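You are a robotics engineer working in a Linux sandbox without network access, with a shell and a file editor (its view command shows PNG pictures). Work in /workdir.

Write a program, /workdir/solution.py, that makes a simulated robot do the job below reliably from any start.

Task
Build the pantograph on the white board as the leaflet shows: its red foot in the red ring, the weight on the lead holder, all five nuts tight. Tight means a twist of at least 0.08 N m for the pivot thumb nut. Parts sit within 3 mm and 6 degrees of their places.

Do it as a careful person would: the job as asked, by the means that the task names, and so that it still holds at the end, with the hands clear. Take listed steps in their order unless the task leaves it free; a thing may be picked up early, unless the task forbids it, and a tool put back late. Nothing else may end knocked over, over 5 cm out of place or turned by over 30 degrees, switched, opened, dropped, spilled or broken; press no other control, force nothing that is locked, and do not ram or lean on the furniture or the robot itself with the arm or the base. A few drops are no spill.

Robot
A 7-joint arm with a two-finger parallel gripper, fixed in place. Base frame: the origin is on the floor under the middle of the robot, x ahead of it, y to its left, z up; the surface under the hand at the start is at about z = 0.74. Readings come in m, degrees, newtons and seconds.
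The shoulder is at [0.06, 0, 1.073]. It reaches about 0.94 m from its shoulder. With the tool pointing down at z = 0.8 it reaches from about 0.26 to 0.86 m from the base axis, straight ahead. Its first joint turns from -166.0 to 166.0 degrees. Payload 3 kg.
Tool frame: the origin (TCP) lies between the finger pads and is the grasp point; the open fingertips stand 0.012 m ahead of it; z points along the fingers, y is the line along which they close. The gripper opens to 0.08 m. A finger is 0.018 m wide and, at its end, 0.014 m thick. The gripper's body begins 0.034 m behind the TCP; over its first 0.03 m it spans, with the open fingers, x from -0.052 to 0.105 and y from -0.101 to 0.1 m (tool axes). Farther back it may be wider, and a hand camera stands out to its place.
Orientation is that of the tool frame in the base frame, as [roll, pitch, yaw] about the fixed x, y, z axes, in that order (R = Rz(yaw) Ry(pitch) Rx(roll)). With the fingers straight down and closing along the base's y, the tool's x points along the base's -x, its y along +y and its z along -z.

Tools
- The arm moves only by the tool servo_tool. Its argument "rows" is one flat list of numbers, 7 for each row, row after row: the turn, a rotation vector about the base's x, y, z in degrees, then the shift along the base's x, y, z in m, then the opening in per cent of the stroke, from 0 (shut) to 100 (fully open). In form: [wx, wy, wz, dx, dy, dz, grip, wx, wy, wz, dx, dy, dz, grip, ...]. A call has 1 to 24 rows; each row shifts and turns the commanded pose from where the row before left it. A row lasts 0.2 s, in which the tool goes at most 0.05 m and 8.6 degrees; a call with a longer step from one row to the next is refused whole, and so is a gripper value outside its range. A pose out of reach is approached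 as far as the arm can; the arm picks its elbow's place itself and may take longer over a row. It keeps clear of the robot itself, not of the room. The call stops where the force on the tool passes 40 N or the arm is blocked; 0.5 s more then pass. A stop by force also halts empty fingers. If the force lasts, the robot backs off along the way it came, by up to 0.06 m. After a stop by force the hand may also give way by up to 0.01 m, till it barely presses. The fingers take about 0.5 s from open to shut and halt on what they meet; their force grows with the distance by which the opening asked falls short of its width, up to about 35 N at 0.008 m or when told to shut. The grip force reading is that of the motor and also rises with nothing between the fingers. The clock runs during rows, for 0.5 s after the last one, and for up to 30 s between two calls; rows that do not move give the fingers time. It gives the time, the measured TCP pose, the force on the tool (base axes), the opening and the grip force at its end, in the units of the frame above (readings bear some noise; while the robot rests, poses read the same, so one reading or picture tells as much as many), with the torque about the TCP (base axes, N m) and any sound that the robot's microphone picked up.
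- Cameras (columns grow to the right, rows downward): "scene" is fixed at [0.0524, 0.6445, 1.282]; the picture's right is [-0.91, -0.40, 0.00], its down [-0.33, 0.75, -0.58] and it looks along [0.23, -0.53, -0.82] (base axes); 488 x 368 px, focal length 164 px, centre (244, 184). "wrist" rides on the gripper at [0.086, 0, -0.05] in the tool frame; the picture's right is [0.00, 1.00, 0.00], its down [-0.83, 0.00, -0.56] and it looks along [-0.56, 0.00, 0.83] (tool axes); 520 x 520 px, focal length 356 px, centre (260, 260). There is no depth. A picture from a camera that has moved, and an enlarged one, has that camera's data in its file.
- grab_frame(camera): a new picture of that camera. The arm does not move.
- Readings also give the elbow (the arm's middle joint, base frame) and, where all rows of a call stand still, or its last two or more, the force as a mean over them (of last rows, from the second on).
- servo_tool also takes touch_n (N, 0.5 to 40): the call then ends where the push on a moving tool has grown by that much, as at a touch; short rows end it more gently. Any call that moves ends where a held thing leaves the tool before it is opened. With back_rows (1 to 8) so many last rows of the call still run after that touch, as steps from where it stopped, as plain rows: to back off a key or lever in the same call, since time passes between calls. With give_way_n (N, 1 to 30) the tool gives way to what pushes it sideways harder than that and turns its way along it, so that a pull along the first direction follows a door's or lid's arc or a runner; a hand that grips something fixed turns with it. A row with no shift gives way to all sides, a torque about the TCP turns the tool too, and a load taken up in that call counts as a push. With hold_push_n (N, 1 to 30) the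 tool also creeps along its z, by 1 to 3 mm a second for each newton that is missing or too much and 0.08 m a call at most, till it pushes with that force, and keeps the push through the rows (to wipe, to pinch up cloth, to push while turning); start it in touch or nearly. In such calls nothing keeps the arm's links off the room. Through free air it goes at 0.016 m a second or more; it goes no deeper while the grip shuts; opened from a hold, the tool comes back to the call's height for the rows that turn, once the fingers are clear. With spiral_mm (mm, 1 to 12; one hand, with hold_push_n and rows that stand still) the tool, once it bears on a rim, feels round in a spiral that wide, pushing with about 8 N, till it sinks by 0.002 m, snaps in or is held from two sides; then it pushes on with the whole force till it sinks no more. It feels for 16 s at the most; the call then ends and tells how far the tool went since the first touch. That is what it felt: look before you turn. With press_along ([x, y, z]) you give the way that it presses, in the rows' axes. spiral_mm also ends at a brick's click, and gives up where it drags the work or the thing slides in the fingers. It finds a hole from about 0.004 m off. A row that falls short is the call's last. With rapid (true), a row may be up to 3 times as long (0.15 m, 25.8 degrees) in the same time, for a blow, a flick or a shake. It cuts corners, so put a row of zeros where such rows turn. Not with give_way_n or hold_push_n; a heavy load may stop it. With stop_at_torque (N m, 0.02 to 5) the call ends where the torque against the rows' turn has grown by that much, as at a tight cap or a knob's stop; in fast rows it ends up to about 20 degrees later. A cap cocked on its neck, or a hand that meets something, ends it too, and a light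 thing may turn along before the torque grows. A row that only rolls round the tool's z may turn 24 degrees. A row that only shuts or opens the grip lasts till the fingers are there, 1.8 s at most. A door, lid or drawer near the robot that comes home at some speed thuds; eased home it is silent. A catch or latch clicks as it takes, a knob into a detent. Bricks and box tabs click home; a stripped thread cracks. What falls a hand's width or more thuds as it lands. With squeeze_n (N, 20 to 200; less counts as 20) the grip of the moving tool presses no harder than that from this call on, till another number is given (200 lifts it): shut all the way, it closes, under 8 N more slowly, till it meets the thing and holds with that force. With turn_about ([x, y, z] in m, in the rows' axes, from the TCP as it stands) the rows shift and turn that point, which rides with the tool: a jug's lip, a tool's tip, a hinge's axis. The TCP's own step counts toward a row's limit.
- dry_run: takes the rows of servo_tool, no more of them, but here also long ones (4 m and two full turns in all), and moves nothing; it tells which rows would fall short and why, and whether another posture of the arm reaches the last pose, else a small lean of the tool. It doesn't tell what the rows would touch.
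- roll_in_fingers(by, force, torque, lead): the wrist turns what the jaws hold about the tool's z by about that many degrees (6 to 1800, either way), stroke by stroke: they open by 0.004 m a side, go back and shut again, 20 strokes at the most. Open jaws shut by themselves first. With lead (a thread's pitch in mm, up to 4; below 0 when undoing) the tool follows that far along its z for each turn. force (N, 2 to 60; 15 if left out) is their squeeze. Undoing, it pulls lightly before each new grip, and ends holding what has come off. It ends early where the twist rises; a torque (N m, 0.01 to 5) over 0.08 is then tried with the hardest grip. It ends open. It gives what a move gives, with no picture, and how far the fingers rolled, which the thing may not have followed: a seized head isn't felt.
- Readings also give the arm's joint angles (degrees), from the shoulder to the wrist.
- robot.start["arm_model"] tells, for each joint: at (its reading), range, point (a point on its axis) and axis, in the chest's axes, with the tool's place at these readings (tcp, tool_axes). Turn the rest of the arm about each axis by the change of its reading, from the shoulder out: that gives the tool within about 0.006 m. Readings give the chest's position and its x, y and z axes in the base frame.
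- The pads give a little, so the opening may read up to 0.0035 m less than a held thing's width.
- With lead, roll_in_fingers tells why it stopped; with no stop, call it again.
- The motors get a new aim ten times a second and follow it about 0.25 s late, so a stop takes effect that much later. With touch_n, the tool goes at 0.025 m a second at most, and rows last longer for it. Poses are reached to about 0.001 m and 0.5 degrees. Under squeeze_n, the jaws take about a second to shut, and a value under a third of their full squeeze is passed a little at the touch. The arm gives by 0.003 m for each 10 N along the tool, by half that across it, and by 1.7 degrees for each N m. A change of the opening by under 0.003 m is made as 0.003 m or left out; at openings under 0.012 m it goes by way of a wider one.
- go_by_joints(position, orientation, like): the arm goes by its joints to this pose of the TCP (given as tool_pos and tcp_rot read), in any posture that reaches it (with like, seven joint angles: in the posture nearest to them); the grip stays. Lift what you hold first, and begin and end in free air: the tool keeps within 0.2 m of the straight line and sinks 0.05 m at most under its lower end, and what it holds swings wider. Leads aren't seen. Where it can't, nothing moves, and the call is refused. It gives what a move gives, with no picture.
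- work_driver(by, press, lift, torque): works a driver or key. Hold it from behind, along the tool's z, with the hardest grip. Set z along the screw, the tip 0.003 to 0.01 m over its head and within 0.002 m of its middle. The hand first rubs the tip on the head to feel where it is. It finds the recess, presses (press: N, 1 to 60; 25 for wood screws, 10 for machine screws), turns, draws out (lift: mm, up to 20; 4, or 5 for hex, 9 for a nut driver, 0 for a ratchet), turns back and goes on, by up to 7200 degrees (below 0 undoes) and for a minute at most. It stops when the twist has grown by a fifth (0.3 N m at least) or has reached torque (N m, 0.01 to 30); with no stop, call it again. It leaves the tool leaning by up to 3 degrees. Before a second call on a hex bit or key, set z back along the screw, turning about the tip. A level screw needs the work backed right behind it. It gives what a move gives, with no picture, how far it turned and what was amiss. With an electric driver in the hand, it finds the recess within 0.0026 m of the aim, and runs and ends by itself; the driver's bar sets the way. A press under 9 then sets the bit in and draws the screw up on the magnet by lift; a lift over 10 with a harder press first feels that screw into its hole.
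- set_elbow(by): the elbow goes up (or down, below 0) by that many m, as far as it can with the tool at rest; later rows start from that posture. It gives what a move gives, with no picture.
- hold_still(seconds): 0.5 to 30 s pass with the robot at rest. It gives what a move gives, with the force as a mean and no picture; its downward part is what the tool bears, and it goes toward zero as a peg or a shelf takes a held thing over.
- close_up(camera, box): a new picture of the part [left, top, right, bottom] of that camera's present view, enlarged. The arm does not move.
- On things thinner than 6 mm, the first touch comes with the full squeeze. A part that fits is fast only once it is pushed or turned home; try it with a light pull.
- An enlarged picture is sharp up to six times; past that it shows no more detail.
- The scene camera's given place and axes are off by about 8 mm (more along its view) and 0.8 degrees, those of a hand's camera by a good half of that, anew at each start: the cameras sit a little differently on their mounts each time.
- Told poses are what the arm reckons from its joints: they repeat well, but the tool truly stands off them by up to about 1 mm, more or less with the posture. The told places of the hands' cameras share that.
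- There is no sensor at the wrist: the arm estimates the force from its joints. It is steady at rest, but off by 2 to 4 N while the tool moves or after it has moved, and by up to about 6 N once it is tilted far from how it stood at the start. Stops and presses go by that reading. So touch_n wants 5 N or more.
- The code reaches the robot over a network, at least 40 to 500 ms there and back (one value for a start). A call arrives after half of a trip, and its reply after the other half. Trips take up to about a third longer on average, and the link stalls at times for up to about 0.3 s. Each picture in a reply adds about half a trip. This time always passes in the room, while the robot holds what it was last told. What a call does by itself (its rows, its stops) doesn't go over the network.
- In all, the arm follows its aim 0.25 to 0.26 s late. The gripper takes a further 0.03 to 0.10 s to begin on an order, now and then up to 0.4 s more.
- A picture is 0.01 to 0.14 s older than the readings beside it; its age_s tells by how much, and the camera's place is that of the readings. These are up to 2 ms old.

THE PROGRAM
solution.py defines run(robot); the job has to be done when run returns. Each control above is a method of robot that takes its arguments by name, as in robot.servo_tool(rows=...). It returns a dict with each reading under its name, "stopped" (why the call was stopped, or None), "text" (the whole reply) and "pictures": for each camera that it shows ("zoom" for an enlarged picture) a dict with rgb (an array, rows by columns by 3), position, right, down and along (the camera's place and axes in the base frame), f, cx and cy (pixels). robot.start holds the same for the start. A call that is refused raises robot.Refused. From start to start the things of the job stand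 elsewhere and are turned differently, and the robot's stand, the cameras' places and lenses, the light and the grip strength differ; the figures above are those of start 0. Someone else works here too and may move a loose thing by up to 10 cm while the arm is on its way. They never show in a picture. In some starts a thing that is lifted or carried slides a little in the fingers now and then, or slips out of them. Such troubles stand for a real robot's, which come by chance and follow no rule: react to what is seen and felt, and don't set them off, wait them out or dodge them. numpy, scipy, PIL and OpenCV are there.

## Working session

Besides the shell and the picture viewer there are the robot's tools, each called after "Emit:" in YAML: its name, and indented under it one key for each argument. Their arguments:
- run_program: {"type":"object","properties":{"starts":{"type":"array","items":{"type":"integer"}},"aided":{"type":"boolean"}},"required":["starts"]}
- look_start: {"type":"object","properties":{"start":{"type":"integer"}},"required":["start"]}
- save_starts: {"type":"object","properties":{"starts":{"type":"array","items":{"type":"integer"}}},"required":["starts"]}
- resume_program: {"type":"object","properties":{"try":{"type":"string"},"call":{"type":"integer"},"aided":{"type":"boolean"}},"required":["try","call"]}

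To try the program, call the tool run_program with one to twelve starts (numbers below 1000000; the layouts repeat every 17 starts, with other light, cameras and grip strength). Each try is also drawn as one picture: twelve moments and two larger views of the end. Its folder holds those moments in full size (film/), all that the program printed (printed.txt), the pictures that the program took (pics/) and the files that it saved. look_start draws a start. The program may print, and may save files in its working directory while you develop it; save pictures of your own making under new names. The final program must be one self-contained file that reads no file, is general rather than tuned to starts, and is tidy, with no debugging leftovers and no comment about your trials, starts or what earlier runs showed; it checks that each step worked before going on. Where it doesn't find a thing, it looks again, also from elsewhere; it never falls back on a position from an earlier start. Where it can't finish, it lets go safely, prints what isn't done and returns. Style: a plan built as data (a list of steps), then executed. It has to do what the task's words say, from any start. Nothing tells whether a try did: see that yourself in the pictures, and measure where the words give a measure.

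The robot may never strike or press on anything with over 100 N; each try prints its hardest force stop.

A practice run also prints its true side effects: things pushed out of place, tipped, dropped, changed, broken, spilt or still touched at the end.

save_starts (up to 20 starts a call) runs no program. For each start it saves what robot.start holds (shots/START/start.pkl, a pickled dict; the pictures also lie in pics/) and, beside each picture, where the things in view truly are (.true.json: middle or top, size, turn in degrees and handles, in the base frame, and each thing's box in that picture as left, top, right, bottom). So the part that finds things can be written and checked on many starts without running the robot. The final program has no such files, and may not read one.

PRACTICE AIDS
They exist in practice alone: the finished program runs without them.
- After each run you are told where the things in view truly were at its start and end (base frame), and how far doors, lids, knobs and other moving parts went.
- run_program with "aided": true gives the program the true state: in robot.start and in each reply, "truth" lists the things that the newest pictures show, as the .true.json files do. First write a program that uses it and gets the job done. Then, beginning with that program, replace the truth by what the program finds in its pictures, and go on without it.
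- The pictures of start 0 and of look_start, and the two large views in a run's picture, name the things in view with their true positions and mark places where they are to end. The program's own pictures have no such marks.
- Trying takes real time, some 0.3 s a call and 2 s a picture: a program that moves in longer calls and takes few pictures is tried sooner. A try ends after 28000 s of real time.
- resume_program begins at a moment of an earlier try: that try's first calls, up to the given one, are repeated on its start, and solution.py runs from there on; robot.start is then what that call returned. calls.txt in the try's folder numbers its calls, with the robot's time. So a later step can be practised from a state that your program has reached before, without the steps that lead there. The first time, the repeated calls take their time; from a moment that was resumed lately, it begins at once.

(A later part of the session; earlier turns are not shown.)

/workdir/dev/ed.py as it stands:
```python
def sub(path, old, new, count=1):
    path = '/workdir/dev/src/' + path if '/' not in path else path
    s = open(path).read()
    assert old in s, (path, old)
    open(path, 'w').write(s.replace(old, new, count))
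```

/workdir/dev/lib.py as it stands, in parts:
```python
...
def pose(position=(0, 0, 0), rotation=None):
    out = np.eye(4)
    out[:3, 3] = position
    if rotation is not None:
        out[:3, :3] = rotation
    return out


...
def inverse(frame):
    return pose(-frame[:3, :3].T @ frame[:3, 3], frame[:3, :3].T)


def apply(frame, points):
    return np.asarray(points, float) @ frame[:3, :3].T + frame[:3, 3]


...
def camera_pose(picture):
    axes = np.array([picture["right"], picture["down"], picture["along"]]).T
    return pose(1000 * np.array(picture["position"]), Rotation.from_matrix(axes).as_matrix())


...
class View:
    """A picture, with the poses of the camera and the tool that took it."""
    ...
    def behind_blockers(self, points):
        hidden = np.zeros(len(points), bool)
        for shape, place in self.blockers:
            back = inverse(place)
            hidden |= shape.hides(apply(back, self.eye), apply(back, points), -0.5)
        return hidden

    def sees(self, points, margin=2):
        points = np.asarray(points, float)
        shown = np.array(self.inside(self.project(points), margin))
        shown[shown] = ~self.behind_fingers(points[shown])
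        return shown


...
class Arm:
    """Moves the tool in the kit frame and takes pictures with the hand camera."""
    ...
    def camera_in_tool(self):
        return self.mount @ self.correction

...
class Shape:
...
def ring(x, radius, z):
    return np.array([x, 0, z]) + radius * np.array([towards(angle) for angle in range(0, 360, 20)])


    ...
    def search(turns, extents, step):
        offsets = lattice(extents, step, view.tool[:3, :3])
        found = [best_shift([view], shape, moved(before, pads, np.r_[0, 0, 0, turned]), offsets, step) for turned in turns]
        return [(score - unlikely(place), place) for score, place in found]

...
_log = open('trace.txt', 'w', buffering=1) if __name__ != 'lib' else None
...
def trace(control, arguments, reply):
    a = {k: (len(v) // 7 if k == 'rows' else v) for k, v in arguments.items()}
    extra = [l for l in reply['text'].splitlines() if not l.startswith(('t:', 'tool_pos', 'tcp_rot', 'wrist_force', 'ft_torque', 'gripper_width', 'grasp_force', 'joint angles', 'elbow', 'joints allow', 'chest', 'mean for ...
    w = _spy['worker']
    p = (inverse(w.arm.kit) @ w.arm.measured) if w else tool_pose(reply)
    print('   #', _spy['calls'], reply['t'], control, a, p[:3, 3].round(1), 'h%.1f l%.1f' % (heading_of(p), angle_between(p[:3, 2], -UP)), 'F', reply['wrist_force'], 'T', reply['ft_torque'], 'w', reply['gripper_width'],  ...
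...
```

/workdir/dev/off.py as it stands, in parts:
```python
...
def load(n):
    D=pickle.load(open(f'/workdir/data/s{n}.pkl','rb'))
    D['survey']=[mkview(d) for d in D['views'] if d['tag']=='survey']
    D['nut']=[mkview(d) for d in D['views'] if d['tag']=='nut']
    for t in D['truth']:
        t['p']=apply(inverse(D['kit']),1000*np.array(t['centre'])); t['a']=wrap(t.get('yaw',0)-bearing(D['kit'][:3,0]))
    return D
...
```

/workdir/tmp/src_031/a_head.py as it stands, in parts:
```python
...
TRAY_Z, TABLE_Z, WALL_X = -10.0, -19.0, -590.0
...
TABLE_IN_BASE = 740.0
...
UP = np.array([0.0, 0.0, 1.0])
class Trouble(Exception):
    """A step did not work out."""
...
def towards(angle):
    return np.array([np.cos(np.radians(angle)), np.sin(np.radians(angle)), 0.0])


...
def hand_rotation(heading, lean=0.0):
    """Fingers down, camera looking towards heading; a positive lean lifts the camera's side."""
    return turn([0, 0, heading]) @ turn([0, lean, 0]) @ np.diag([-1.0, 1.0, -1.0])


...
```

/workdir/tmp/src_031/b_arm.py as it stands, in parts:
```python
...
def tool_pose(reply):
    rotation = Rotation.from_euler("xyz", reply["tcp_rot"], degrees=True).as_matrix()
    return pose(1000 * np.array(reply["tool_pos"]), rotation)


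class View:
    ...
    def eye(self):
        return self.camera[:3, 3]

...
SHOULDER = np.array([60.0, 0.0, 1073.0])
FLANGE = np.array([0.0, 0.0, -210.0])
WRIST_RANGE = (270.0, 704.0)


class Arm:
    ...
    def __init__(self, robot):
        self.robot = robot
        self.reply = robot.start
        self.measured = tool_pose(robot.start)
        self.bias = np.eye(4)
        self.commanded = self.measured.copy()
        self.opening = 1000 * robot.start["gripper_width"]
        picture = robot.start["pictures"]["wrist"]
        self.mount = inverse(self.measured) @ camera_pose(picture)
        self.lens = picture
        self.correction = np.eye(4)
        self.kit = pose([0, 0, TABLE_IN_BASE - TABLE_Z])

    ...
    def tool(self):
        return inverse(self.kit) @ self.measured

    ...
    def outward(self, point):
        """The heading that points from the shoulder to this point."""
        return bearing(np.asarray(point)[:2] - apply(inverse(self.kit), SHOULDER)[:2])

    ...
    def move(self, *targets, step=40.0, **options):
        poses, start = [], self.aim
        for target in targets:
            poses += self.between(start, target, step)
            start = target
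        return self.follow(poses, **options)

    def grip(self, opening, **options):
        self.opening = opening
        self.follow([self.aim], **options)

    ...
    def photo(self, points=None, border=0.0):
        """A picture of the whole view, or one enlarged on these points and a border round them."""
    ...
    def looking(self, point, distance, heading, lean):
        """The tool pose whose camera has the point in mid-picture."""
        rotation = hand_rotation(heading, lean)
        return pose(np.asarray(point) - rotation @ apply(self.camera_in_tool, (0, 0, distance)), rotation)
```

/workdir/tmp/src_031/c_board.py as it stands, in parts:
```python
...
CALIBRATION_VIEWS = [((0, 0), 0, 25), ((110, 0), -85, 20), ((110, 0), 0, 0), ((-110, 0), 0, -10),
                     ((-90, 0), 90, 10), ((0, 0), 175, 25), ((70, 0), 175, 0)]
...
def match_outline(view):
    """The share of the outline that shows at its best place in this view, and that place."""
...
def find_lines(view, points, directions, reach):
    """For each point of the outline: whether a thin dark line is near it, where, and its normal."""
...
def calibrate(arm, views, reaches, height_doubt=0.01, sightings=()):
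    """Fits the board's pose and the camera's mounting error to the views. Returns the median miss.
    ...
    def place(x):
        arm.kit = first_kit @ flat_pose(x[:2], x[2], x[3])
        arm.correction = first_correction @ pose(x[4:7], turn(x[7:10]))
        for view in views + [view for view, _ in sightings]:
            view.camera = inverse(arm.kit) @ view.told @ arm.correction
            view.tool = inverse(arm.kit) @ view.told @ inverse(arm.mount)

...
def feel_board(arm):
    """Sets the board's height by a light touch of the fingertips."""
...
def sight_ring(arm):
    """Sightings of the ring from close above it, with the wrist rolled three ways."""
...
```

View /workdir/tmp/v1.png

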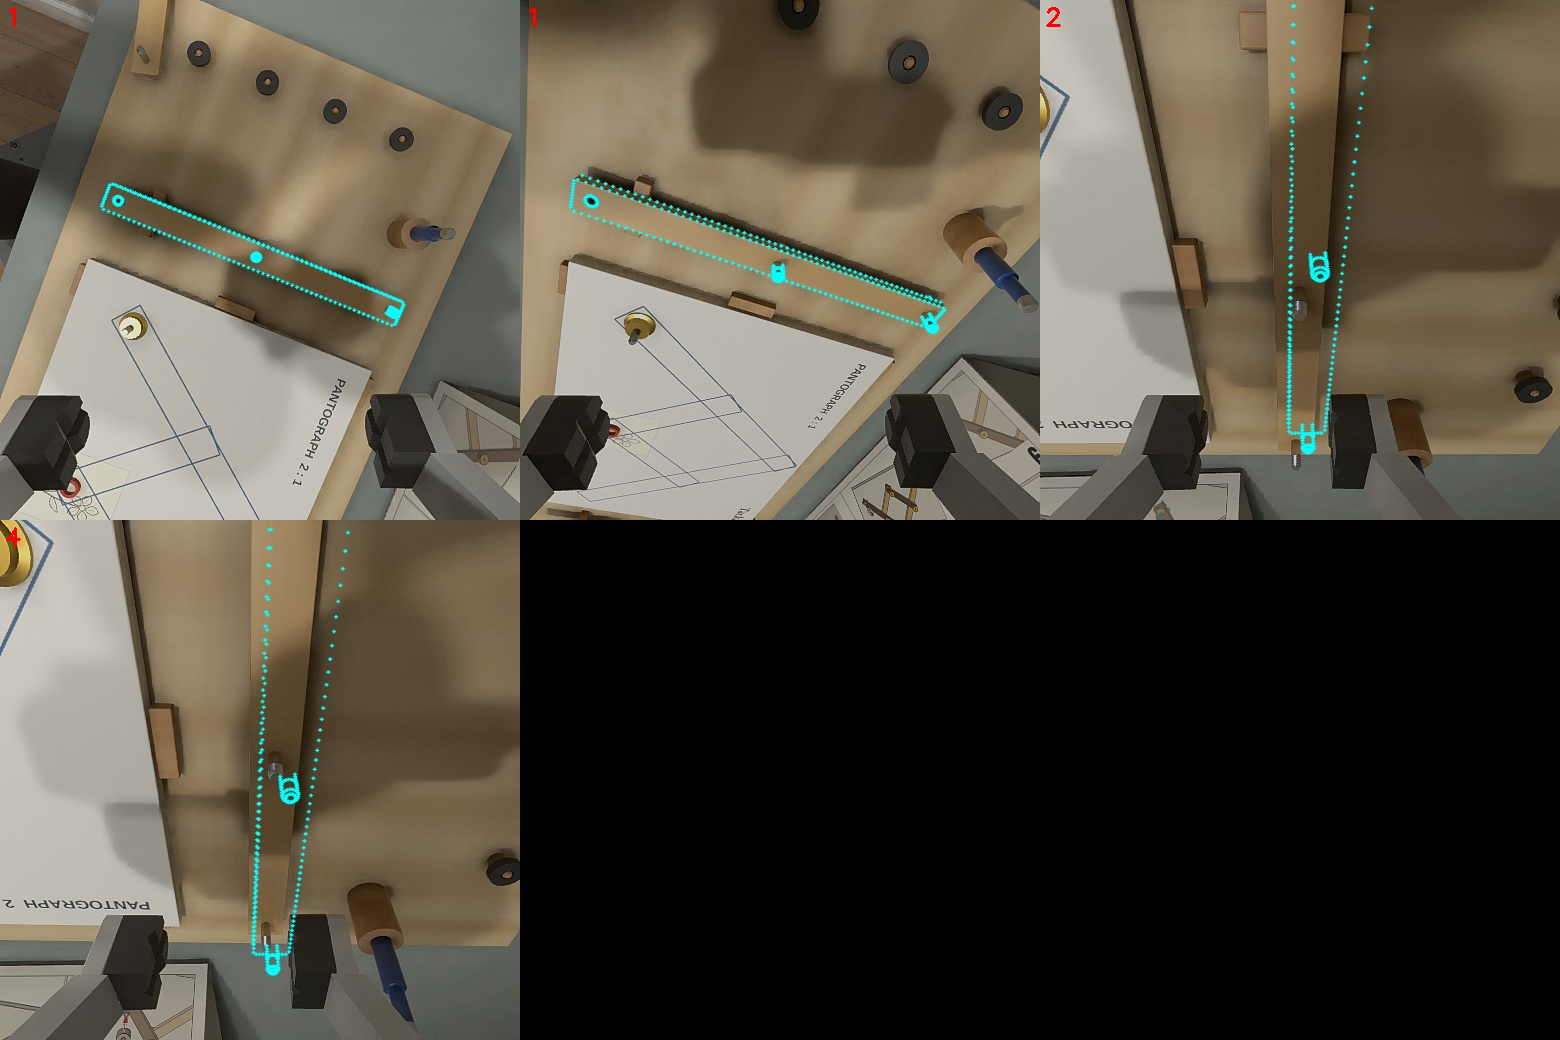

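View /workdir/tmp/v.png

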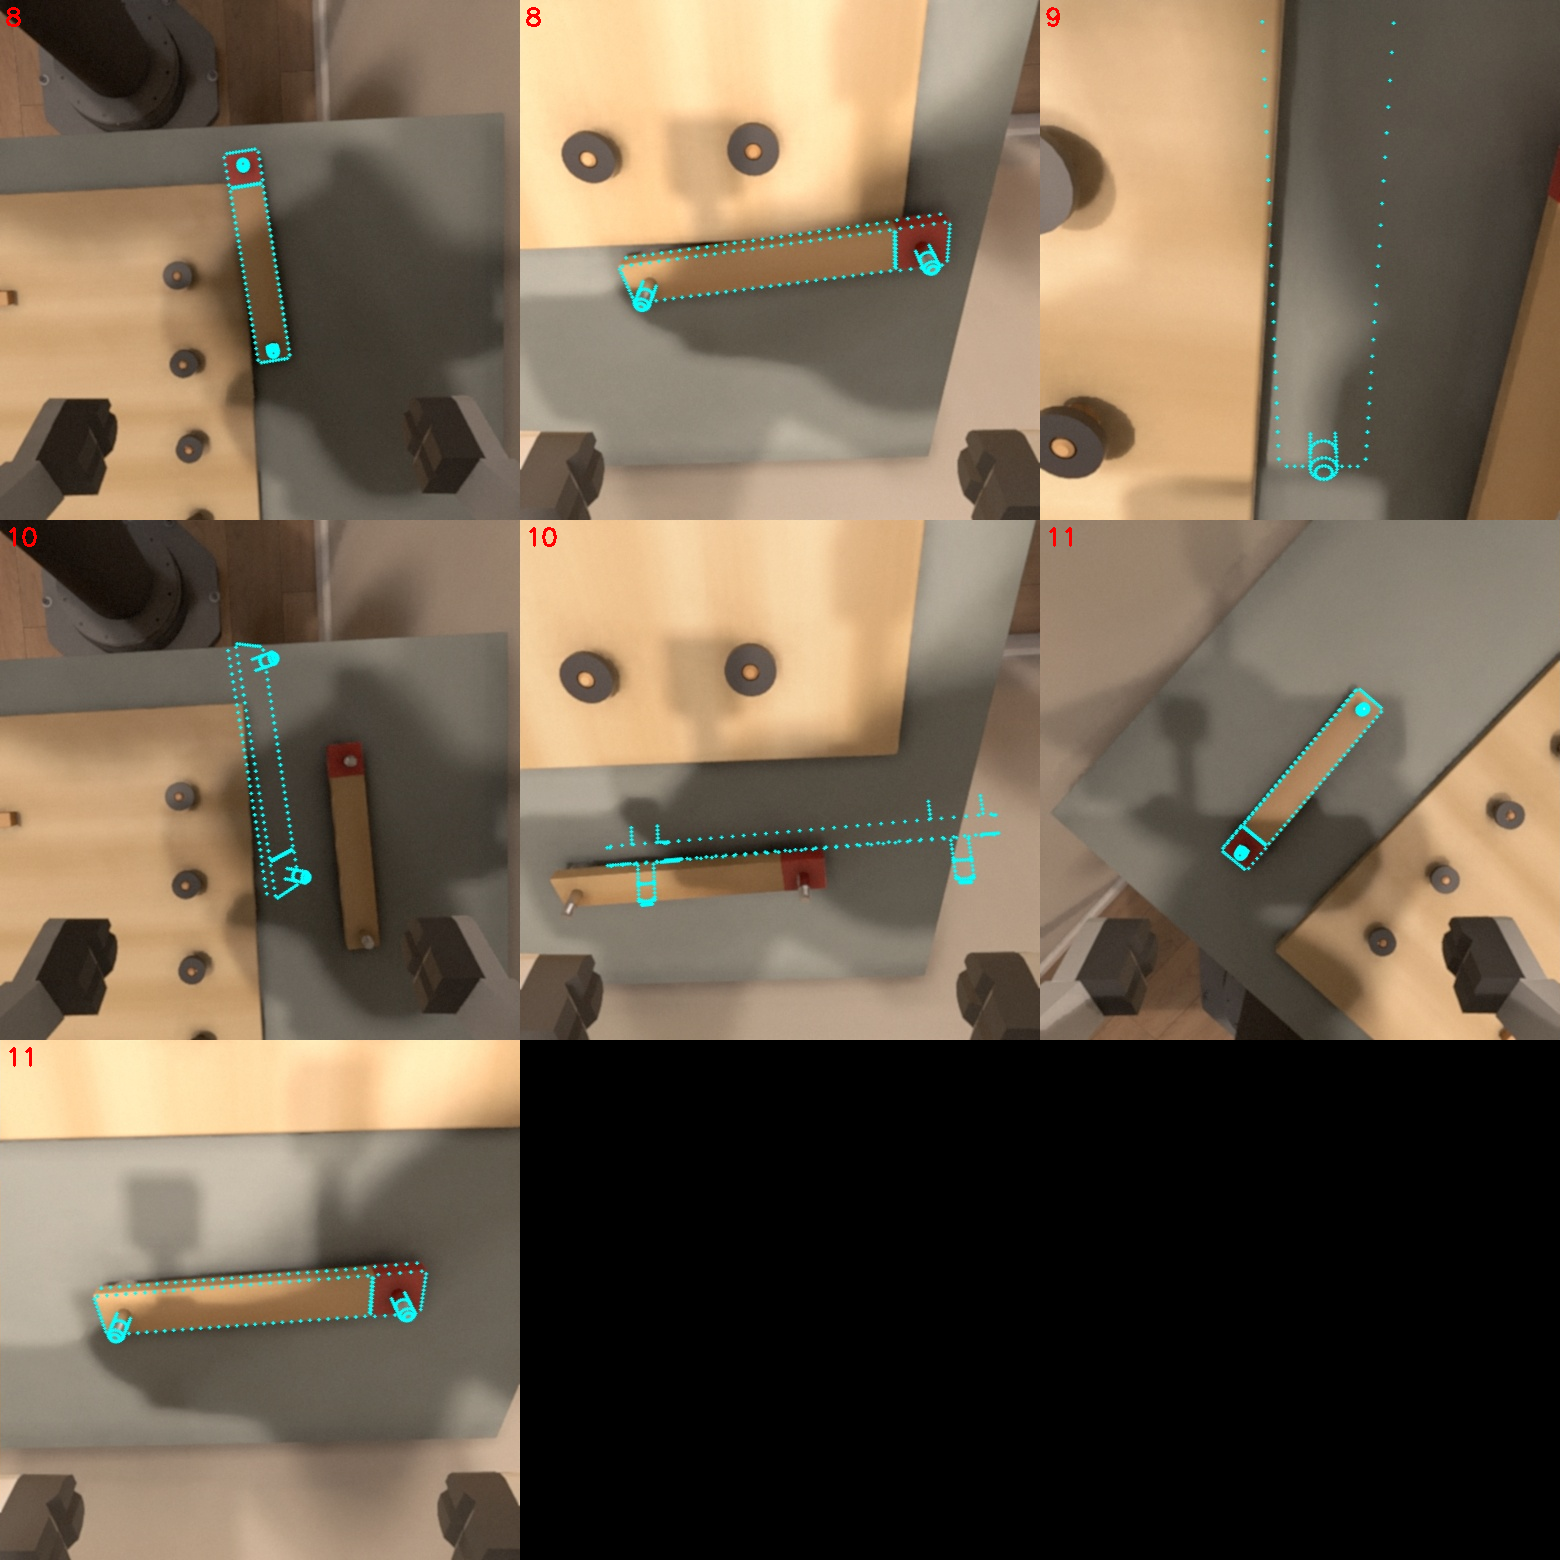

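```bash
cd /workdir; cat dev/src/c_board.py; head -30 runs/031_start84/trace.txt | cut -c1-200; ls runs/031_start84/pics | head -12
```

```text
# ---------------------------------------------------------------------------------------------
# Finding the board and calibrating the camera on its printed outline
# ---------------------------------------------------------------------------------------------

# Where the camera looks, its heading from straight out, and the hand's lean.
CALIBRATION_VIEWS = [((0, 0), 0, 25), ((110, 0), -85, 20), ((110, 0), 0, 0), ((-110, 0), 0, -10),
                     ((-90, 0), 90, 10), ((0, 0), 175, 25), ((70, 0), 175, 0)]


def outline_samples():
    """Points on the long printed lines, clear of crossings, post and drawing, and their directions."""
    lines = []
    for a, b in ((POST, APEX), (APEX, LEAD), (RING, RIGHT), (RING, LEFT)):
        along = unit(b - a)
        for side in (-1, 1):
            lines.append((a + side * OUTLINE_HALF * np.array([-along[1], along[0]]), along, np.linalg.norm(b - a)))
    points, directions = [], []
    for start, along, length in lines:
        for s in np.arange(0, length, 4.0):
            p = start + s * along
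            crossing = any(abs(along @ d) < 0.9 and abs(d[0] * (p - o)[1] - d[1] * (p - o)[0]) < 6
                           for o, d, _ in lines)
            joint = min(np.linalg.norm(p - j) for j in (LEFT, RIGHT, APEX)) < 25
            if not (crossing or joint or np.linalg.norm(p - POST) < 35 or np.linalg.norm(p - RING) < 55):
                points.append([*p, 0.0])
                directions.append([*along, 0.0])
    return np.array(points), np.array(directions)


def plane_grid(centre, half, z, step):
    xs = np.arange(centre[0] - half[0], centre[0] + half[0], step)
    ys = np.arange(centre[1] - half[1], centre[1] + half[1], step)
    x, y = np.meshgrid(xs, ys)
    return np.stack([x, y, np.broadcast_to(z, x.shape)], -1)


def match_outline(view):
    """The share of the outline that shows at its best place in this view, and that place."""
    red = cv2.GaussianBlur(view.log[..., 0], (0, 0), 0.6)
    ridge = cv2.morphologyEx(red, cv2.MORPH_BLACKHAT, np.ones((7, 7), np.uint8))
    paper = cv2.dilate(cv2.GaussianBlur(view.log, (0, 0), 1.5), np.ones((5, 5), np.uint8))
    white = paper[..., 2].copy() - paper[..., 0] > -0.45
    lines = np.clip((ridge - 0.06) / 0.06, 0, 1) * white
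    step, reach = 2.0, 110
    axis = view.camera[:3, 2]
    middle = view.eye - axis * view.eye[2] / axis[2]
    grid = plane_grid(middle, (500, 500), 0.0, step)
    flat = sample(cv2.dilate(lines.astype(np.float32), np.ones((2, 2), np.uint8)), view.project(grid))
    flat = cv2.dilate(flat * view.sees(grid), np.ones((3, 3), np.uint8))
    flat = cv2.GaussianBlur(flat, (0, 0), 1.0)
    points, directions = outline_samples()
    across = np.cross(UP, directions)
    best = (0.0, np.eye(4))
    for yaw in range(0, 360, 2):
        kernel = np.zeros((2 * reach + 1, 2 * reach + 1), np.float32)
        for offset, weight in ((0, 1.0), (-12, -0.5), (12, -0.5)):
            cells = np.round((points + offset * across) @ turn([0, 0, yaw]).T / step).astype(int) + reach
            np.add.at(kernel, (cells[:, 1], cells[:, 0]), weight / len(points))
        score = cv2.filter2D(flat, -1, kernel, borderType=cv2.BORDER_CONSTANT)
        cell = np.unravel_index(score.argmax(), score.shape)
        if score[cell] > best[0]:
            best = (float(score[cell]), flat_pose(grid[cell], 0.0, yaw))
    return best


def image_normals(view, points, directions):
    pixels = view.project(points)
    along = unit(view.project(points + 0.1 * directions) - pixels)
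    return pixels, along, np.stack([-along[:, 1], along[:, 0]], -1)


def peak_offsets(profiles, index):
    """Parabolic refinement of one peak in each row."""
    rows, index = np.arange(len(index)), index.clip(1, profiles.shape[1] - 2)
    before, at, after = (profiles[rows, index + k] for k in (-1, 0, 1))
    return index + np.clip(0.5 * (before - after) / np.minimum(before - 2 * at + after, -1e-9), -1, 1)


def find_lines(view, points, directions, reach):
    """For each point of the outline: whether a thin dark line is near it, where, and its normal."""
    pixels, along, normals = image_normals(view, points, directions)
    offsets = np.arange(-reach - 4, reach + 4.01, 0.25)
    across = pixels[:, None] + offsets[None, :, None] * normals[:, None]
    red = np.ascontiguousarray(view.log[..., 0])
    profiles = cv2.GaussianBlur(sum(sample(red, across + k * along[:, None]) for k in (-1, 0, 1)) / 3, (0, 1), 2.5)
    before, at, after = profiles[:, :-32], profiles[:, 16:-16], profiles[:, 32:]
    depth = (before + after) / 2 - at
    index = depth.argmax(1)
    found = (np.minimum(before, after) - at)[np.arange(len(index)), index] > 0.05
    offset = offsets[16] + 0.25 * peak_offsets(depth, index)
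    return found & view.sees(points, 8) & ~view.behind_blockers(points), pixels + offset[:, None] * normals, normals


def calibrate(arm, views, reaches, height_doubt=0.01, sightings=()):
    """Fits the board's pose and the camera's mounting error to the views. Returns the median miss.

    Sightings are pairs of a close view and the pixel at which it shows the middle of the ring.
    """
    points, directions = outline_samples()
    first_kit, first_correction = arm.kit, arm.correction
    prior = np.array([30, 30, height_doubt, 10] + ([8] * 3 + [1] * 3 if len(views) > 2 else [0.01] * 6) + [1, 1])

    def place(x):
        arm.kit = first_kit @ flat_pose(x[:2], x[2], x[3])
        arm.correction = first_correction @ pose(x[4:7], turn(x[7:10]))
        for view in views + [view for view, _ in sightings]:
            view.camera = inverse(arm.kit) @ view.told @ arm.correction
            view.tool = inverse(arm.kit) @ view.told @ inverse(arm.mount)

    def misses(x, seen):
        place(x)
        ring_top = np.add(RING_SEAT.middle, [*(RING + x[10:]), 0])
        return np.concatenate([((view.project(points[ok]) - pixels[ok]) * normals[ok]).sum(1)
                               for view, (ok, pixels, normals) in zip(views, seen)] + [x / prior]
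                              + [(view.project(ring_top) - pixel) * 356 / view.focal for view, pixel in sightings] * 60)

    x = np.zeros(12)
    for reach in reaches:
        place(x)
        seen = [find_lines(view, points, directions, reach) for view in views]
        fit = least_squares(misses, x, args=(seen,), loss="soft_l1", f_scale=0.4)
        x = fit.x
    place(x)
    count = sum(np.count_nonzero(ok) for ok, _, _ in seen)
    if count < 0.45 * sum(np.count_nonzero(~view.behind_blockers(points)) for view in views):
        return np.inf
    return float(np.median(np.abs(fit.fun[:count])))


def follow_board(arm, view):
    """Sets the kit's frame anew on the outline in this view, should the board have slid. Tells whether it fits."""
    before = arm.kit
    if calibrate(arm, [view], (5, 3)) < 1.0:
        return True
    arm.kit = arm.kit @ match_outline(view)[1]
    if calibrate(arm, [view], (8, 5, 3)) < 1.0:
        return True
    arm.kit = before
    return False


def find_board(arm):
    """Looks round over the table till the printed outline shows."""
    first = arm.outward(arm.tool[:3, 3])
    arm.grip(80.0)
    for swing in (None, 0, 30, -30, 60, -60, 90, -90):
        if swing is not None:
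            heading = float(np.clip(first + swing, -100, 100))
            place = SHOULDER * [1, 1, 0] + 420 * towards(heading) + 370 * UP
            here = arm.aim
            arm.move(pose([*here[:2, 3], max(here[2, 3], 340)], here[:3, :3]), pose(place, hand_rotation(heading, 12)))
        view = arm.photo()
        score, place = match_outline(view)
        print("outline", swing, round(score, 2), file=_log)  #DBG
        if score > 0.45:
            unknown = arm.kit
            arm.kit = arm.kit @ place
            if calibrate(arm, [view], (8, 5, 3)) < 1.5:
                return
            arm.kit = unknown
    raise Trouble("the drawing board was not found")


def view_board(arm):
    """Calibrates on views of the outline from all round, and returns them."""
    for distance in (230, 270):
        views, mounts = [], []
        for target, heading, lean in CALIBRATION_VIEWS:
            arm.move(arm.looking([*target, 0], distance + 2 * lean, arm.outward([0, 0]) + heading, lean))
            views.append(arm.photo())
            mounts.append(inverse(tool_pose(arm.reply)) @ views[-1].told)
            if len(views) == 1:
                calibrate(arm, views, (10, 5, 3))
        mounts = np.array(mounts)
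        arm.mount = pose(mounts[:, :3, 3].mean(0), Rotation.from_matrix(mounts[:, :3, :3]).mean().as_matrix())
        if calibrate(arm, views, (16, 8, 4), 3.0) < 0.6:
            return views
    raise Trouble("the camera could not be calibrated on the board")


def feel_board(arm):
    """Sets the board's height by a light touch of the fingertips."""
    arm.opening = 30.0
    for spot in ((0, 15), (-120, 60)):
        level = pose([*spot, FINGERTIP], hand_rotation(arm.outward(spot)))
        arm.move(raised(level, 60), raised(level, 25))
        arm.photo()
        arm.move(raised(level, 7), step=5)
        touched = arm.move(raised(level, -7), step=0.7, touch_n=6)
        height = arm.tool[2, 3] - FINGERTIP
        arm.move(raised(level, 60))
        if touched and abs(height) < 6:
            arm.kit = raised(arm.kit, height)
            return
    raise Trouble("the board was not felt where it was seen")


def sight_ring(arm):
    """Sightings of the ring from close above it, with the wrist rolled three ways."""
    arm.opening, sightings = 60.0, []
    for heading in (185, 50, -85):
        arm.move(pose([*RING, 32], hand_rotation(arm.outward(RING) + heading)))
        view = arm.photo([*RING, 4], 16)
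        place, fit = locate_near([view], RING_SEAT, flat_pose(RING, 0), (5, 5, 0), [4, 4, 0.01, 0.01, 0.01, 0.01])
        if fit > 0.7:
            sightings.append((view, view.project(apply(place, RING_SEAT.middle))))
    arm.move(raised(arm.aim, 50))
    return sightings


def measure_board(arm):
    """Finds the board, and ties the camera, the fingers and the kit's frame together."""
    find_board(arm)
    views = view_board(arm)
    feel_board(arm)
    calibrate(arm, views, (8, 4))
    if calibrate(arm, views, (4, 3), sightings=sight_ring(arm)) > 0.8:
        raise Trouble("the camera could not be calibrated on the ring")
    print("touched", 0, arm.kit[:3, 3].round(2), round(bearing(arm.kit[:3, 0]), 2), arm.camera_in_tool[:3, 3].round(2), turn_of(arm.correction[:3, :3]).round(2), file=_log)  #DBG


   # 1 0.9 servo_tool {'rows': 1} [476.9  88.9 274.4] h0.0 l0.0 F [0.1, 0.0, 0.0] T [-0.01, 0.02, 0.0] w 0.0801 0.1 q 12 0 12 
outline None 0.56
   # 3 5.6 servo_tool {'rows': 8} [  1.9  11.1 194.2] h78.8 l25.1 F [1.9, -0.7, -0.2] T [0.08, 0.23, -0.11] w 0.0801 0.0 q 24 10 2 
   # 5 9.8 servo_tool {'rows': 12} [107.5   0.3 185.1] h-6.4 l20.1 F [-0.8, 1.0, -1.2] T [0.02, 0.05, 0.03] w 0.0801 0.1 q 17 0 54 
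   # 7 14.4 servo_tool {'rows': 14} [102.3 -43.  140.8] h78.9 l0.3 F [1.8, -0.4, -0.7] T [0.15, 0.19, 0.09] w 0.0801 0.2 q 16 5 -11 
   # 9 18.1 servo_tool {'rows': 6} [-119.8  -51.4  116. ] h78.6 l9.8 F [2.1, -0.6, -0.7] T [0.22, 0.26, 0.21] w 0.0801 0.1 q 31 15 24 
   # 11 23.4 servo_tool {'rows': 14} [-63.3  -5.6 163.7] h-191.6 l10.0 F [2.4, 0.4, -1.5] T [-0.09, 0.21, 0.09] w 0.0801 0.1 q 24 19 -67 
   # 13 27.8 servo_tool {'rows': 13} [ -3.4 -11.5 194.6] h-106.1 l24.9 F [1.2, -0.7, -1.6] T [0.24, 0.24, 0.24] w 0.0801 0.0 q 23 10 -166 
   # 15 30.3 servo_tool {'rows': 4} [ 83.   41.7 140.2] h-106.2 l0.1 F [2.0, 1.5, 0.9] T [-0.09, 0.18, 0.07] w 0.0801 0.0 q 20 6 -180 
   # 17 37.1 servo_tool {'rows': 24} [  1.2  10.9 225.5] h-269.4 l22.8 F [2.7, -1.6, -0.9] T [0.14, 0.32, -0.15] w 0.0801 0.0 q 44 -10 -11 
   # 18 38.7 servo_tool {'rows': 2} [ -5.3   8.8 233.2] h77.0 l25.0 F [1.7, 1.2, -1.3] T [-0.12, 0.24, -0.02] w 0.0801 0.0 q 43 -10 -1 
   # 20 42.9 servo_tool {'rows': 12} [101.    7.3 223.4] h-7.9 l19.8 F [0.4, 0.3, 0.5] T [0.13, 0.15, 0.23] w 0.0801 0.2 q 36 -19 55 
   # 22 47.5 servo_tool {'rows': 14} [ 88.8 -59.6 171.7] h77.5 l0.1 F [2.1, -0.4, 1.1] T [0.14, 0.22, 0.06] w 0.0801 0.1 q 36 -15 -12 
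   # 24 50.5 servo_tool {'rows': 6} [-135.6  -75.   143.9] h77.5 l10.2 F [2.8, -1.1, 1.1] T [0.2, 0.33, 0.15] w 0.0801 0.0 q 45 4 23 
   # 26 55.0 servo_tool {'rows': 14} [-51.7 -14.3 198.1] h-192.0 l9.7 F [0.2, -0.1, -2.0] T [0.04, 0.07, -0.02] w 0.0801 0.0 q 46 -5 -72 
   # 28 59.5 servo_tool {'rows': 13} [  4.3  -9.2 231.1] h-107.4 l24.9 F [1.6, -1.4, -1.2] T [0.26, 0.17, 0.15] w 0.0801 0.0 q 49 -18 -164 
   # 30 62.2 servo_tool {'rows': 4} [ 96.   58.1 171.3] h-107.8 l0.2 F [2.6, 0.2, -1.5] T [0.1, 0.24, 0.08] w 0.0801 0.0 q 46 -22 -189 
   # 32 68.7 servo_tool {'rows': 23} [ 0.2 14.  36.9] h77.4 l0.1 F [3.0, -1.8, -2.2] T [0.25, 0.41, 0.09] w 0.0297 0.0 q 78 -40 -30 
   # 34 71.3 servo_tool {'rows': 4} [ 1.  14.4 19.1] h77.6 l0.0 F [1.8, 0.2, 0.0] T [0.13, 0.18, 0.11] w 0.0297 0.0 q 75 -38 -31 
   # 35 76.0 servo_tool {'rows': 21, 'touch_n': 6} [ 0.7 14.9  9.5] h77.6 l0.0 F [2.2, 1.1, 0.8] T [-0.04, 0.26, 0.13] w 0.0297 0.1 q 74 -36 -32 stopped in row 18: the force on the tool changed by as 
   # 36 77.4 servo_tool {'rows': 2} [ 0.5 13.9 72.3] h77.6 l0.0 F [0.9, -0.2, -1.7] T [0.15, 0.16, 0.01] w 0.0297 0.0 q 80 -44 -25 
   # 37 83.1 servo_tool {'rows': 23} [ -0.3 -75.   31. ] h-100.1 l0.5 F [3.4, -2.8, -0.8] T [0.43, 0.4, 0.1] w 0.0598 0.0 q 41 -8 -191 
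   # 39 88.6 servo_tool {'rows': 17} [  0.4 -74.7  30.3] h-235.5 l0.2 F [1.4, 1.1, -2.3] T [-0.12, 0.12, 0.14] w 0.0598 0.1 q 70 -32 -78 
   # 41 93.8 servo_tool {'rows': 17} [  0.2 -75.2  31. ] h-10.2 l0.5 F [0.7, 0.8, -1.6] T [0.08, 0.08, 0.05] w 0.0598 0.0 q 94 -53 42 
   # 43 96.0 servo_tool {'rows': 2} [  0.1 -75.3  80.6] h-10.0 l0.4 F [1.5, -1.7, -2.6] T [0.28, 0.28, -0.01] w 0.0598 0.0 q 105 -67 49 
touched 0 [486.54 276.39 759.43] -44.18 [ 86.52 -15.38 -50.36] [ 0.38  1.57 -0.71]
   # 44 97.5 servo_tool {'rows': 1} [  0.1 -75.3  80.4] h-9.9 l0.4 F [1.5, -1.5, -2.6] T [0.22, 0.29, 0.01] w 0.0798 0.0 q 105 -67 49 
   # 45 101.2 servo_tool {'rows': 13} [-304.5   83.7  232.4] h25.3 l27.8 F [1.3, -0.8, 0.7] T [0.18, 0.17, 0.02] w 0.0798 0.1 q 101 -51 50 
   # 46 102.9 set_elbow {'by': 0.2} [-304.    83.5  232.5] h25.1 l27.8 F [1.4, -1.0, 0.9] T [0.22, 0.2, 0.05] w 0.0798 0.1 q 82 -29 56 out of reach, approached as far as the arm can: row 1
   # 48 106.1 servo_tool {'rows': 6} [-307.2  -75.5  232.9] h31.7 l28.2 F [1.9, 0.4, 1.3] T [0.02, 0.2, 0.1] w 0.0798 0.0 q 88 -26 57 
000_scene.json
000_scene.png
000_wrist.json
000_wrist.png
002_wrist.json
002_wrist.png
005_wrist.json
005_wrist.png
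007_wrist.json
007_wrist.png
010_wrist.json
010_wrist.png
```

```bash
cd /workdir; cat runs/031_start84/pics/005_wrist.json | head -c 600; echo; ls runs/031_start84/pics | grep png | head -24 | tr '\n' ' '; head -8 runs/031_start84/calls.txt; sed -n 1,58p dev/src/b_arm.py; grep -h "^touched" runs/0[23]*/trace.txt | awk '{print}' | sed 's/.*\] -*[0-9.]* \[/[/' | sort -u | python3 -c "
import sys,re,numpy as np
A=np.array([[float(x) for x in re.findall(r'-?[\d.]+(?:e-?\d+)?',l)] for l in sys.stdin]); A[:,:3]-=[86,0,-50]
print(len(A)); print(np.percentile(A,[0,3,16,50,84,97,100],axis=0).round(1))"
```

```text
{"position": [0.4432, 0.2538, 1.0354], "right": [-0.5504, 0.8349, 0.0017], "down": [0.8243, 0.5432, 0.1594], "along": [0.1322, 0.0892, -0.9872], "f": 356.5, "cx": 260.0, "cy": 260.0, "age_s": 0.046}
000_scene.png 000_wrist.png 002_wrist.png 005_wrist.png 007_wrist.png 010_wrist.png 012_wrist.png 015_wrist.png 017_wrist.png 020_wrist.png 024_wrist.png 027_wrist.png 029_wrist.png 032_wrist.png 035_wrist.png 037_wrist.png 040_wrist.png 043_wrist.png 050_zoom.png 053_zoom.png 056_zoom.png 062_wrist.png 064_wrist.png 069_wrist.png 1 0.9 s servo_tool
2 1.5 s grab_frame
3 5.6 s servo_tool
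4 6.1 s grab_frame
5 9.8 s servo_tool
6 10.3 s grab_frame
7 14.4 s servo_tool
8 14.8 s grab_frame
# ---------------------------------------------------------------------------------------------
# The arm and its camera
# ---------------------------------------------------------------------------------------------

def camera_pose(picture):
    axes = np.array([picture["right"], picture["down"], picture["along"]]).T
    return pose(1000 * np.array(picture["position"]), Rotation.from_matrix(axes).as_matrix())


def tool_pose(reply):
    rotation = Rotation.from_euler("xyz", reply["tcp_rot"], degrees=True).as_matrix()
    return pose(1000 * np.array(reply["tool_pos"]), rotation)


class View:
    """A picture, with the poses of the camera and the tool that took it."""

    def __init__(self, picture, camera, tool):
        self.rgb = np.asarray(picture["rgb"])
        self.focal = picture["f"]
        self.centre = np.array([picture["cx"], picture["cy"]]) - 0.5
        self.told = camera_pose(picture)
        self.camera, self.tool = camera, tool
        self.opening = 80.0
        self.blockers, self.fields, self.smoothed = [], {}, {}

    @cached_property
    def log(self):
        return np.log(self.rgb.astype(np.float32) + 12.0)

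    def smooth(self, blur):
        blur = round(float(blur) * 2) / 2
        if blur not in self.smoothed:
            self.smoothed[blur] = cv2.GaussianBlur(colour_boost(self.log), (0, 0), blur)
        return self.smoothed[blur]

    @property
    def eye(self):
        return self.camera[:3, 3]

    def project(self, points):
        local = (np.asarray(points, float) - self.eye) @ self.camera[:3, :3]
        return local[..., :2] / np.maximum(local[..., 2:], 1.0) * self.focal + self.centre

    def inside(self, pixels, margin=2):
        size = np.array(self.rgb.shape[1::-1])
        return ((pixels >= margin) & (pixels <= size - 1 - margin)).all(-1)

    def behind_fingers(self, points):
        """Whether a finger lies on the line of sight to each point."""
        back = inverse(self.tool)
        eye, rays = apply(back, self.eye), apply(back, points)
        rays = rays - eye + 1e-9
        half, hidden = self.opening / 2, False
        for side in (-1, 1):
            for inner, outer, wide, top, tip in FINGER_BOXES:
                a = (np.array([-wide - 1, side * (half + inner - 0.5), top]) - eye) / rays
                b = (np.array([wide + 1, side * (half + outer + 2), tip + 1]) - eye) / rays
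74
[[-10.4 -15.4  -9.5  -0.8  -0.7  -0.7]
 [ -4.   -4.8  -9.1  -0.7  -0.5  -0.3]
 [ -1.7  -2.1  -6.   -0.3  -0.3  -0.2]
 [  1.7   0.8  -1.2  -0.    0.1  -0. ]
 [  5.    2.9   3.    0.2   0.4   0.2]
 [  7.6   5.8   7.9   0.4   0.6   0.4]
 [  8.6   6.4  14.1   0.6   1.6   0.6]]
```

```bash
cd /workdir; PYTHONPATH=dev python3 - <<'E'
from ed import sub
sub('c_board.py','''def match_outline(view):
    """The share of the outline that shows at its best place in this view, and that place."""''','''def match_outline(view, yaws=range(0, 360, 2)):
    """The share of the outline that shows at its best place in this view, and that place."""''')
sub('c_board.py','''    for yaw in range(0, 360, 2):
        kernel''','''    for yaw in yaws:
        kernel''')
sub('c_board.py','''def calibrate(arm, views, reaches, height_doubt=0.01, sightings=()):
    """Fits the board's pose and the camera's mounting error to the views. Returns the median miss.

    Sightings are pairs of a close view and the pixel at which it shows the middle of the ring.
    """''','''def calibrate(arm, views, reaches, height_doubt=0.01, sightings=(), seek=False):
    """Fits the board's pose and the camera's mounting error to the views. Returns the worst view's median miss.

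    Sightings are pairs of a close view and the pixel at which it shows the middle of the ring.
    With seek, the outline is first sought all over each view.
    """''')
sub('c_board.py','''    x = np.zeros(12)
    for reach in reaches:
        place(x)
        seen = [find_lines(view, points, directions, reach) for view in views]
        fit = least_squares(misses, x, args=(seen,), loss="soft_l1", f_scale=0.4)
        x = fit.x
    place(x)
    count = sum(np.count_nonzero(ok) for ok, _, _ in seen)
    if count < 0.45 * sum(np.count_nonzero(~view.behind_blockers(points)) for view in views):
        return np.inf
    return float(np.median(np.abs(fit.fun[:count])))
''','''    x = np.zeros(12)
    place(x)
    starts = [apply(match_outline(view, range(-3, 4))[1], points) if seek else points for view in views]
    for reach in reaches:
        seen = [find_lines(view, start, directions, reach) for view, start in zip(views, starts)]
        fit = least_squares(misses, x, args=(seen,), loss="soft_l1", f_scale=0.4)
        x, starts = fit.x, [points] * len(views)
        place(x)
    counts = [np.count_nonzero(ok) for ok, _, _ in seen]
    print("calibrated", [round(c / max(1, np.count_nonzero(v.sees(points, 8) & ~v.behind_blockers(points))), 2) for c, v in zip(counts, views)], [round(float(np.median(np.abs(m))), 2) if len(m) else None for m in np.split(fit.fun, np.cumsum(counts))[:-1]], file=_log)  #DBG
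    if min(counts) < 20 or sum(counts) < 0.45 * sum(np.count_nonzero(~view.behind_blockers(points)) for view in views):
        return np.inf
    return max(np.median(np.abs(miss)) for miss in np.split(fit.fun, np.cumsum(counts))[:-1])
''')
E
python3 dev/build.py --lib; cat > tmp/c1.py <<'E'
import sys,re,glob,json,time; sys.path.insert(0,'dev')
import lib
from off import *
def pic(f):
    d=json.load(open(f.replace('.png','.json'))); d['rgb']=cv2.imread(f)[...,::-1].copy(); return d
def test(run,old=False):
    T=open(run+'/trace.txt').read(); k=len(re.findall('^outline',T,re.M))
    F=sorted(glob.glob(run+'/pics/*_wrist.png'))
    if len(F)<k+8: return
    p0=pic(F[0]); 
    class Rb: start=dict(tool_pos=[0,0,0],tcp_rot=[180,0,180],gripper_width=0.08,pictures=dict(wrist=p0))
    arm=Arm(Rb); arm.mount=pose([86,0,-50],Rotation.from_matrix(np.array([[0,1,0],[-.83,0,-.56],[-.56,0,.83]]).T).as_matrix())
    def view(f):
        p=pic(f); told=inverse(arm.kit)@camera_pose(p); return View(p,told@arm.correction,told@inverse(arm.mount))
    lib._log=open('/dev/null','w')
    v=view(F[k]); s,pl=match_outline(v); arm.kit=arm.kit@pl; calibrate(arm,[v],(8,5,3))
    V=[view(F[k+1])]; calibrate(arm,V,(10,5,3)); V+=[view(f) for f in F[k+2:k+8]]
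    sc=[round(match_outline(v,range(-3,4))[0],2) for v in V]
    import io; lib._log=io.StringIO()
    t=time.time(); r=calibrate(arm,V,(16,8,4),3.0) if old else calibrate(arm,V,(8,8,4),3.0,seek=True)
    ref=np.array(re.findall(r'-?[\d.]+',re.search('^touched 0 (.*)',T,re.M)[1]),float)
    print(run[5:],'first %.2f'%s,'min score',min(sc),'miss %.2f'%r,'dkit',(arm.kit[:3,3]-ref[:3]).round(1),'dcam',(arm.camera_in_tool[:3,3]-ref[4:7]).round(1),'t %.1f'%(time.time()-t),lib._log.getvalue().strip()[11:] if len(sys.argv)>2 else '',flush=True)
seen=set()
for run in sorted(glob.glob('runs/'+sys.argv[1]),reverse=True):
    s=run.split('_')[1]
    if s in seen or not os.path.exists(run+'/trace.txt'): continue
    seen.add(s); test(run)
    if len(sys.argv)>2: test(run,True)
E
python3 tmp/c1.py '031_start8[34]' v
```

```text
031_start84 first 0.56 min score 0.64 miss 0.44 dkit [-13.   13.1  -0.8] dcam [ 4.2 24.4  2.2] t 1.0 [np.float64(1.0), np.float64(1.0), np.float64(1.0), np.float64(1.0), np.float64(1.0), np.float64(1.0), np.float64(1.0)] [0.18, 0.14, 0.27, 0.44, 0.29, 0.16, 0.3]
031_start84 first 0.56 min score 0.64 miss 1.49 dkit [-0.1 -0.2  2.4] dcam [-1.1  1.3 -2.8] t 0.2 [np.float64(1.0), np.float64(0.66), np.float64(1.0), np.float64(1.0), np.float64(0.74), np.float64(0.49), np.float64(0.5)] [0.62, 0.93, 0.6, 0.32, 0.87, 0.76, 1.49]
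031_start83 first 0.81 min score 0.61 miss 0.47 dkit [-0.   0.  -0.1] dcam [-0.3 -0.4  0.3] t 0.9 [np.float64(1.0), np.float64(1.0), np.float64(1.0), np.float64(1.0), np.float64(1.0), np.float64(1.0), np.float64(1.0)] [0.2, 0.16, 0.42, 0.2, 0.47, 0.25, 0.28]
031_start83 first 0.81 min score 0.61 miss 0.47 dkit [-0.   0.  -0.1] dcam [-0.3 -0.4  0.3] t 0.2 [np.float64(1.0), np.float64(1.0), np.float64(1.0), np.float64(1.0), np.float64(1.0), np.float64(1.0), np.float64(1.0)] [0.2, 0.16, 0.42, 0.2, 0.47, 0.25, 0.28]
```

```bash
cd /workdir; python3 tmp/c1.py '0[23]*' > tmp/c1.out; wc -l tmp/c1.out; python3 - <<'E'
import re,numpy as np
R=[]
for l in open('/workdir/tmp/c1.out'):
    m=re.match(r'(\S+) first (\S+) min score (\S+) miss (\S+) dkit \[(.*?)\] dcam \[(.*?)\]',l)
    R.append([float(m[2]),float(m[3]),float(m[4]),np.abs(np.array(m[5].split(),float)).max(),np.abs(np.array(m[6].split(),float)).max()])
    if R[-1][2]>0.6 or R[-1][3]>2 or R[-1][1]<0.5: print(l.strip())
print(np.percentile(R,[0,5,50,95,100],axis=0).round(2))
E
grep -h "^outline" runs/0[23]*/trace.txt | sort | uniq -c | sort -k3,3 -k4,4n | awk '$3!="None" || $4<0.56' | head -30
```

```text
25 tmp/c1.out
031_start85 first 0.47 min score 0.4 miss 0.26 dkit [ 0.   0.  -0.2] dcam [-0.3  0.5  0.6] t 0.9
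031_start84 first 0.56 min score 0.64 miss 0.44 dkit [-13.   13.1  -0.8] dcam [ 4.2 24.4  2.2] t 0.9
031_start63 first 0.90 min score 0.57 miss 0.70 dkit [ 0.  -0.   0.4] dcam [-0.8  1.6 -0.3] t 0.8
030_start58 first 0.47 min score 0.62 miss 0.64 dkit [ 0.1  0.  -0.4] dcam [-0.5  0.3  0.5] t 0.8
[[ 0.47  0.4   0.26  0.    0.4 ]
 [ 0.47  0.51  0.27  0.    0.4 ]
 [ 0.82  0.63  0.42  0.4   0.8 ]
 [ 0.93  0.67  0.62  1.18  1.68]
 [ 0.94  0.68  0.7  13.1  24.4 ]]
      1 outline -30 0.82
      1 outline 0 0.22
      2 outline 0 0.23
      2 outline 0 0.25
      1 outline 0 0.26
      2 outline 0 0.27
      2 outline 0 0.29
      2 outline 0 0.3
      1 outline 0 0.31
      1 outline 0 0.36
      1 outline 0 0.42
      2 outline 0 0.43
      1 outline 0 0.48
      2 outline 0 0.49
      3 outline 0 0.73
      4 outline 0 0.74
      1 outline 0 0.9
      1 outline 30 0.25
      1 outline 30 0.84
      1 outline 30 0.9
      7 outline 30 0.91
      3 outline 30 0.92
      2 outline 30 0.93
      2 outline 30 0.94
      3 outline None 0.21
      2 outline None 0.22
      1 outline None 0.23
      4 outline None 0.24
      2 outline None 0.26
      3 outline None 0.29Traceback (most recent call last):
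  File "/workdir/tmp/c1.py", line 27, in <module>
    seen.add(s); test(run)
                 ~~~~^^^^^
  File "/workdir/tmp/c1.py", line 21, in test
    ref=np.array(re.findall(r'-?[\d.]+',re.search('^touched 0 (.*)',T,re.M)[1]),float)
                                        ~~~~~~~~~~~~~~~~~~~~~~~~~~~~~~~~~~~^^^
TypeError: 'NoneType' object is not subscriptable
```

```bash
cd /workdir; PYTHONPATH=dev python3 - <<'E'
from ed import sub
src=open('dev/src/c_board.py').read()
a=src.index('def follow_board('); b=src.index('def feel_board(')
src=src[:a]+'''def lock_on(arm, view, least=0.45):
    """Sets the kit's frame on the outline, wherever this view shows the least share of it. Tells whether it does."""
    before, (score, place) = arm.kit, match_outline(view)
    print("outline", round(score, 2), file=_log)  #DBG
    arm.kit = before @ place
    if score > least and calibrate(arm, [view], (8, 5, 3)) < 1.3:
        return True
    arm.kit = before
    return False


def follow_board(arm, view):
    """Sets the kit's frame anew on the outline in this view, should the board have slid. Tells whether it fits."""
    return calibrate(arm, [view], (5, 3)) < 1.0 or lock_on(arm, view, 0.0)


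def find_board(arm):
    """Looks round over the table till the printed outline shows."""
    arm.kit, arm.correction = OVER_TABLE, np.eye(4)
    first = arm.outward(arm.tool[:3, 3])
    arm.grip(80.0)
    for swing in (None, 0, 30, -30, 60, -60, 90, -90):
        if swing is not None:
            heading = float(np.clip(first + swing, -100, 100))
            place = SHOULDER * [1, 1, 0] + 420 * towards(heading) + 370 * UP
            here = arm.aim
            arm.move(pose([*here[:2, 3], max(here[2, 3], 340)], here[:3, :3]), pose(place, hand_rotation(heading, 12)))
        if lock_on(arm, arm.photo()):
            return
    raise Trouble("the drawing board was not found")


def view_board(arm):
    """Finds the board, calibrates on views of its outline from all round, and returns them."""
    for distance in (230, 270, 250):
        find_board(arm)
        views, mounts = [], []
        for target, heading, lean in CALIBRATION_VIEWS:
            arm.move(arm.looking([*target, 0], distance + 2 * lean, arm.outward([0, 0]) + heading, lean))
            views.append(arm.photo())
            mounts.append(inverse(tool_pose(arm.reply)) @ views[-1].told)
            if len(views) == 1:
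                lock_on(arm, views[0])
        mounts = np.array(mounts)
        arm.mount = pose(mounts[:, :3, 3].mean(0), Rotation.from_matrix(mounts[:, :3, :3]).mean().as_matrix())
        if calibrate(arm, views, (8, 8, 4), 3.0, seek=True) < 1.1:
            return views
    raise Trouble("the camera could not be calibrated on the board")


'''+src[b:]
src=src.replace('''    find_board(arm)
    views = view_board(arm)
''','''    views = view_board(arm)
''').replace("sightings=sight_ring(arm)) > 0.8","sightings=sight_ring(arm)) > 1.6")
open('dev/src/c_board.py','w').write(src)
sub('b_arm.py',"self.kit = pose([0, 0, TABLE_IN_BASE - TABLE_Z])","self.kit = OVER_TABLE")
sub('b_arm.py',"WRIST_RANGE = (270.0, 704.0)\n","WRIST_RANGE = (270.0, 704.0)\nOVER_TABLE = pose([0, 0, TABLE_IN_BASE - TABLE_Z])  # stands in for the kit's frame till the board is found\n")
E
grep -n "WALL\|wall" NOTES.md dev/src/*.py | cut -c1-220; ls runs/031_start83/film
```

```text
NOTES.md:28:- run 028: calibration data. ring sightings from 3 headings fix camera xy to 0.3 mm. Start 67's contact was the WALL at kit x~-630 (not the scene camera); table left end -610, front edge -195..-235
dev/src/a_head.py:22:TRAY_Z, TABLE_Z, WALL_X = -10.0, -19.0, -590.0
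dev/src/g_bench.py:43:    """Distance to the wall and to the space behind the tray, which is left to the leaflet and whatever lies there."""
dev/src/g_bench.py:46:    return np.min([leaflet, np.maximum(186 - y, z - 25), x - WALL_X], 0)
00_0s.png
01_43s.png
02_80s.png
03_155s.png
04_231s.png
05_331s.png
06_425s.png
07_598s.png
08_890s.png
09_1102s.png
10_1295s.png
11_1451s.png
```

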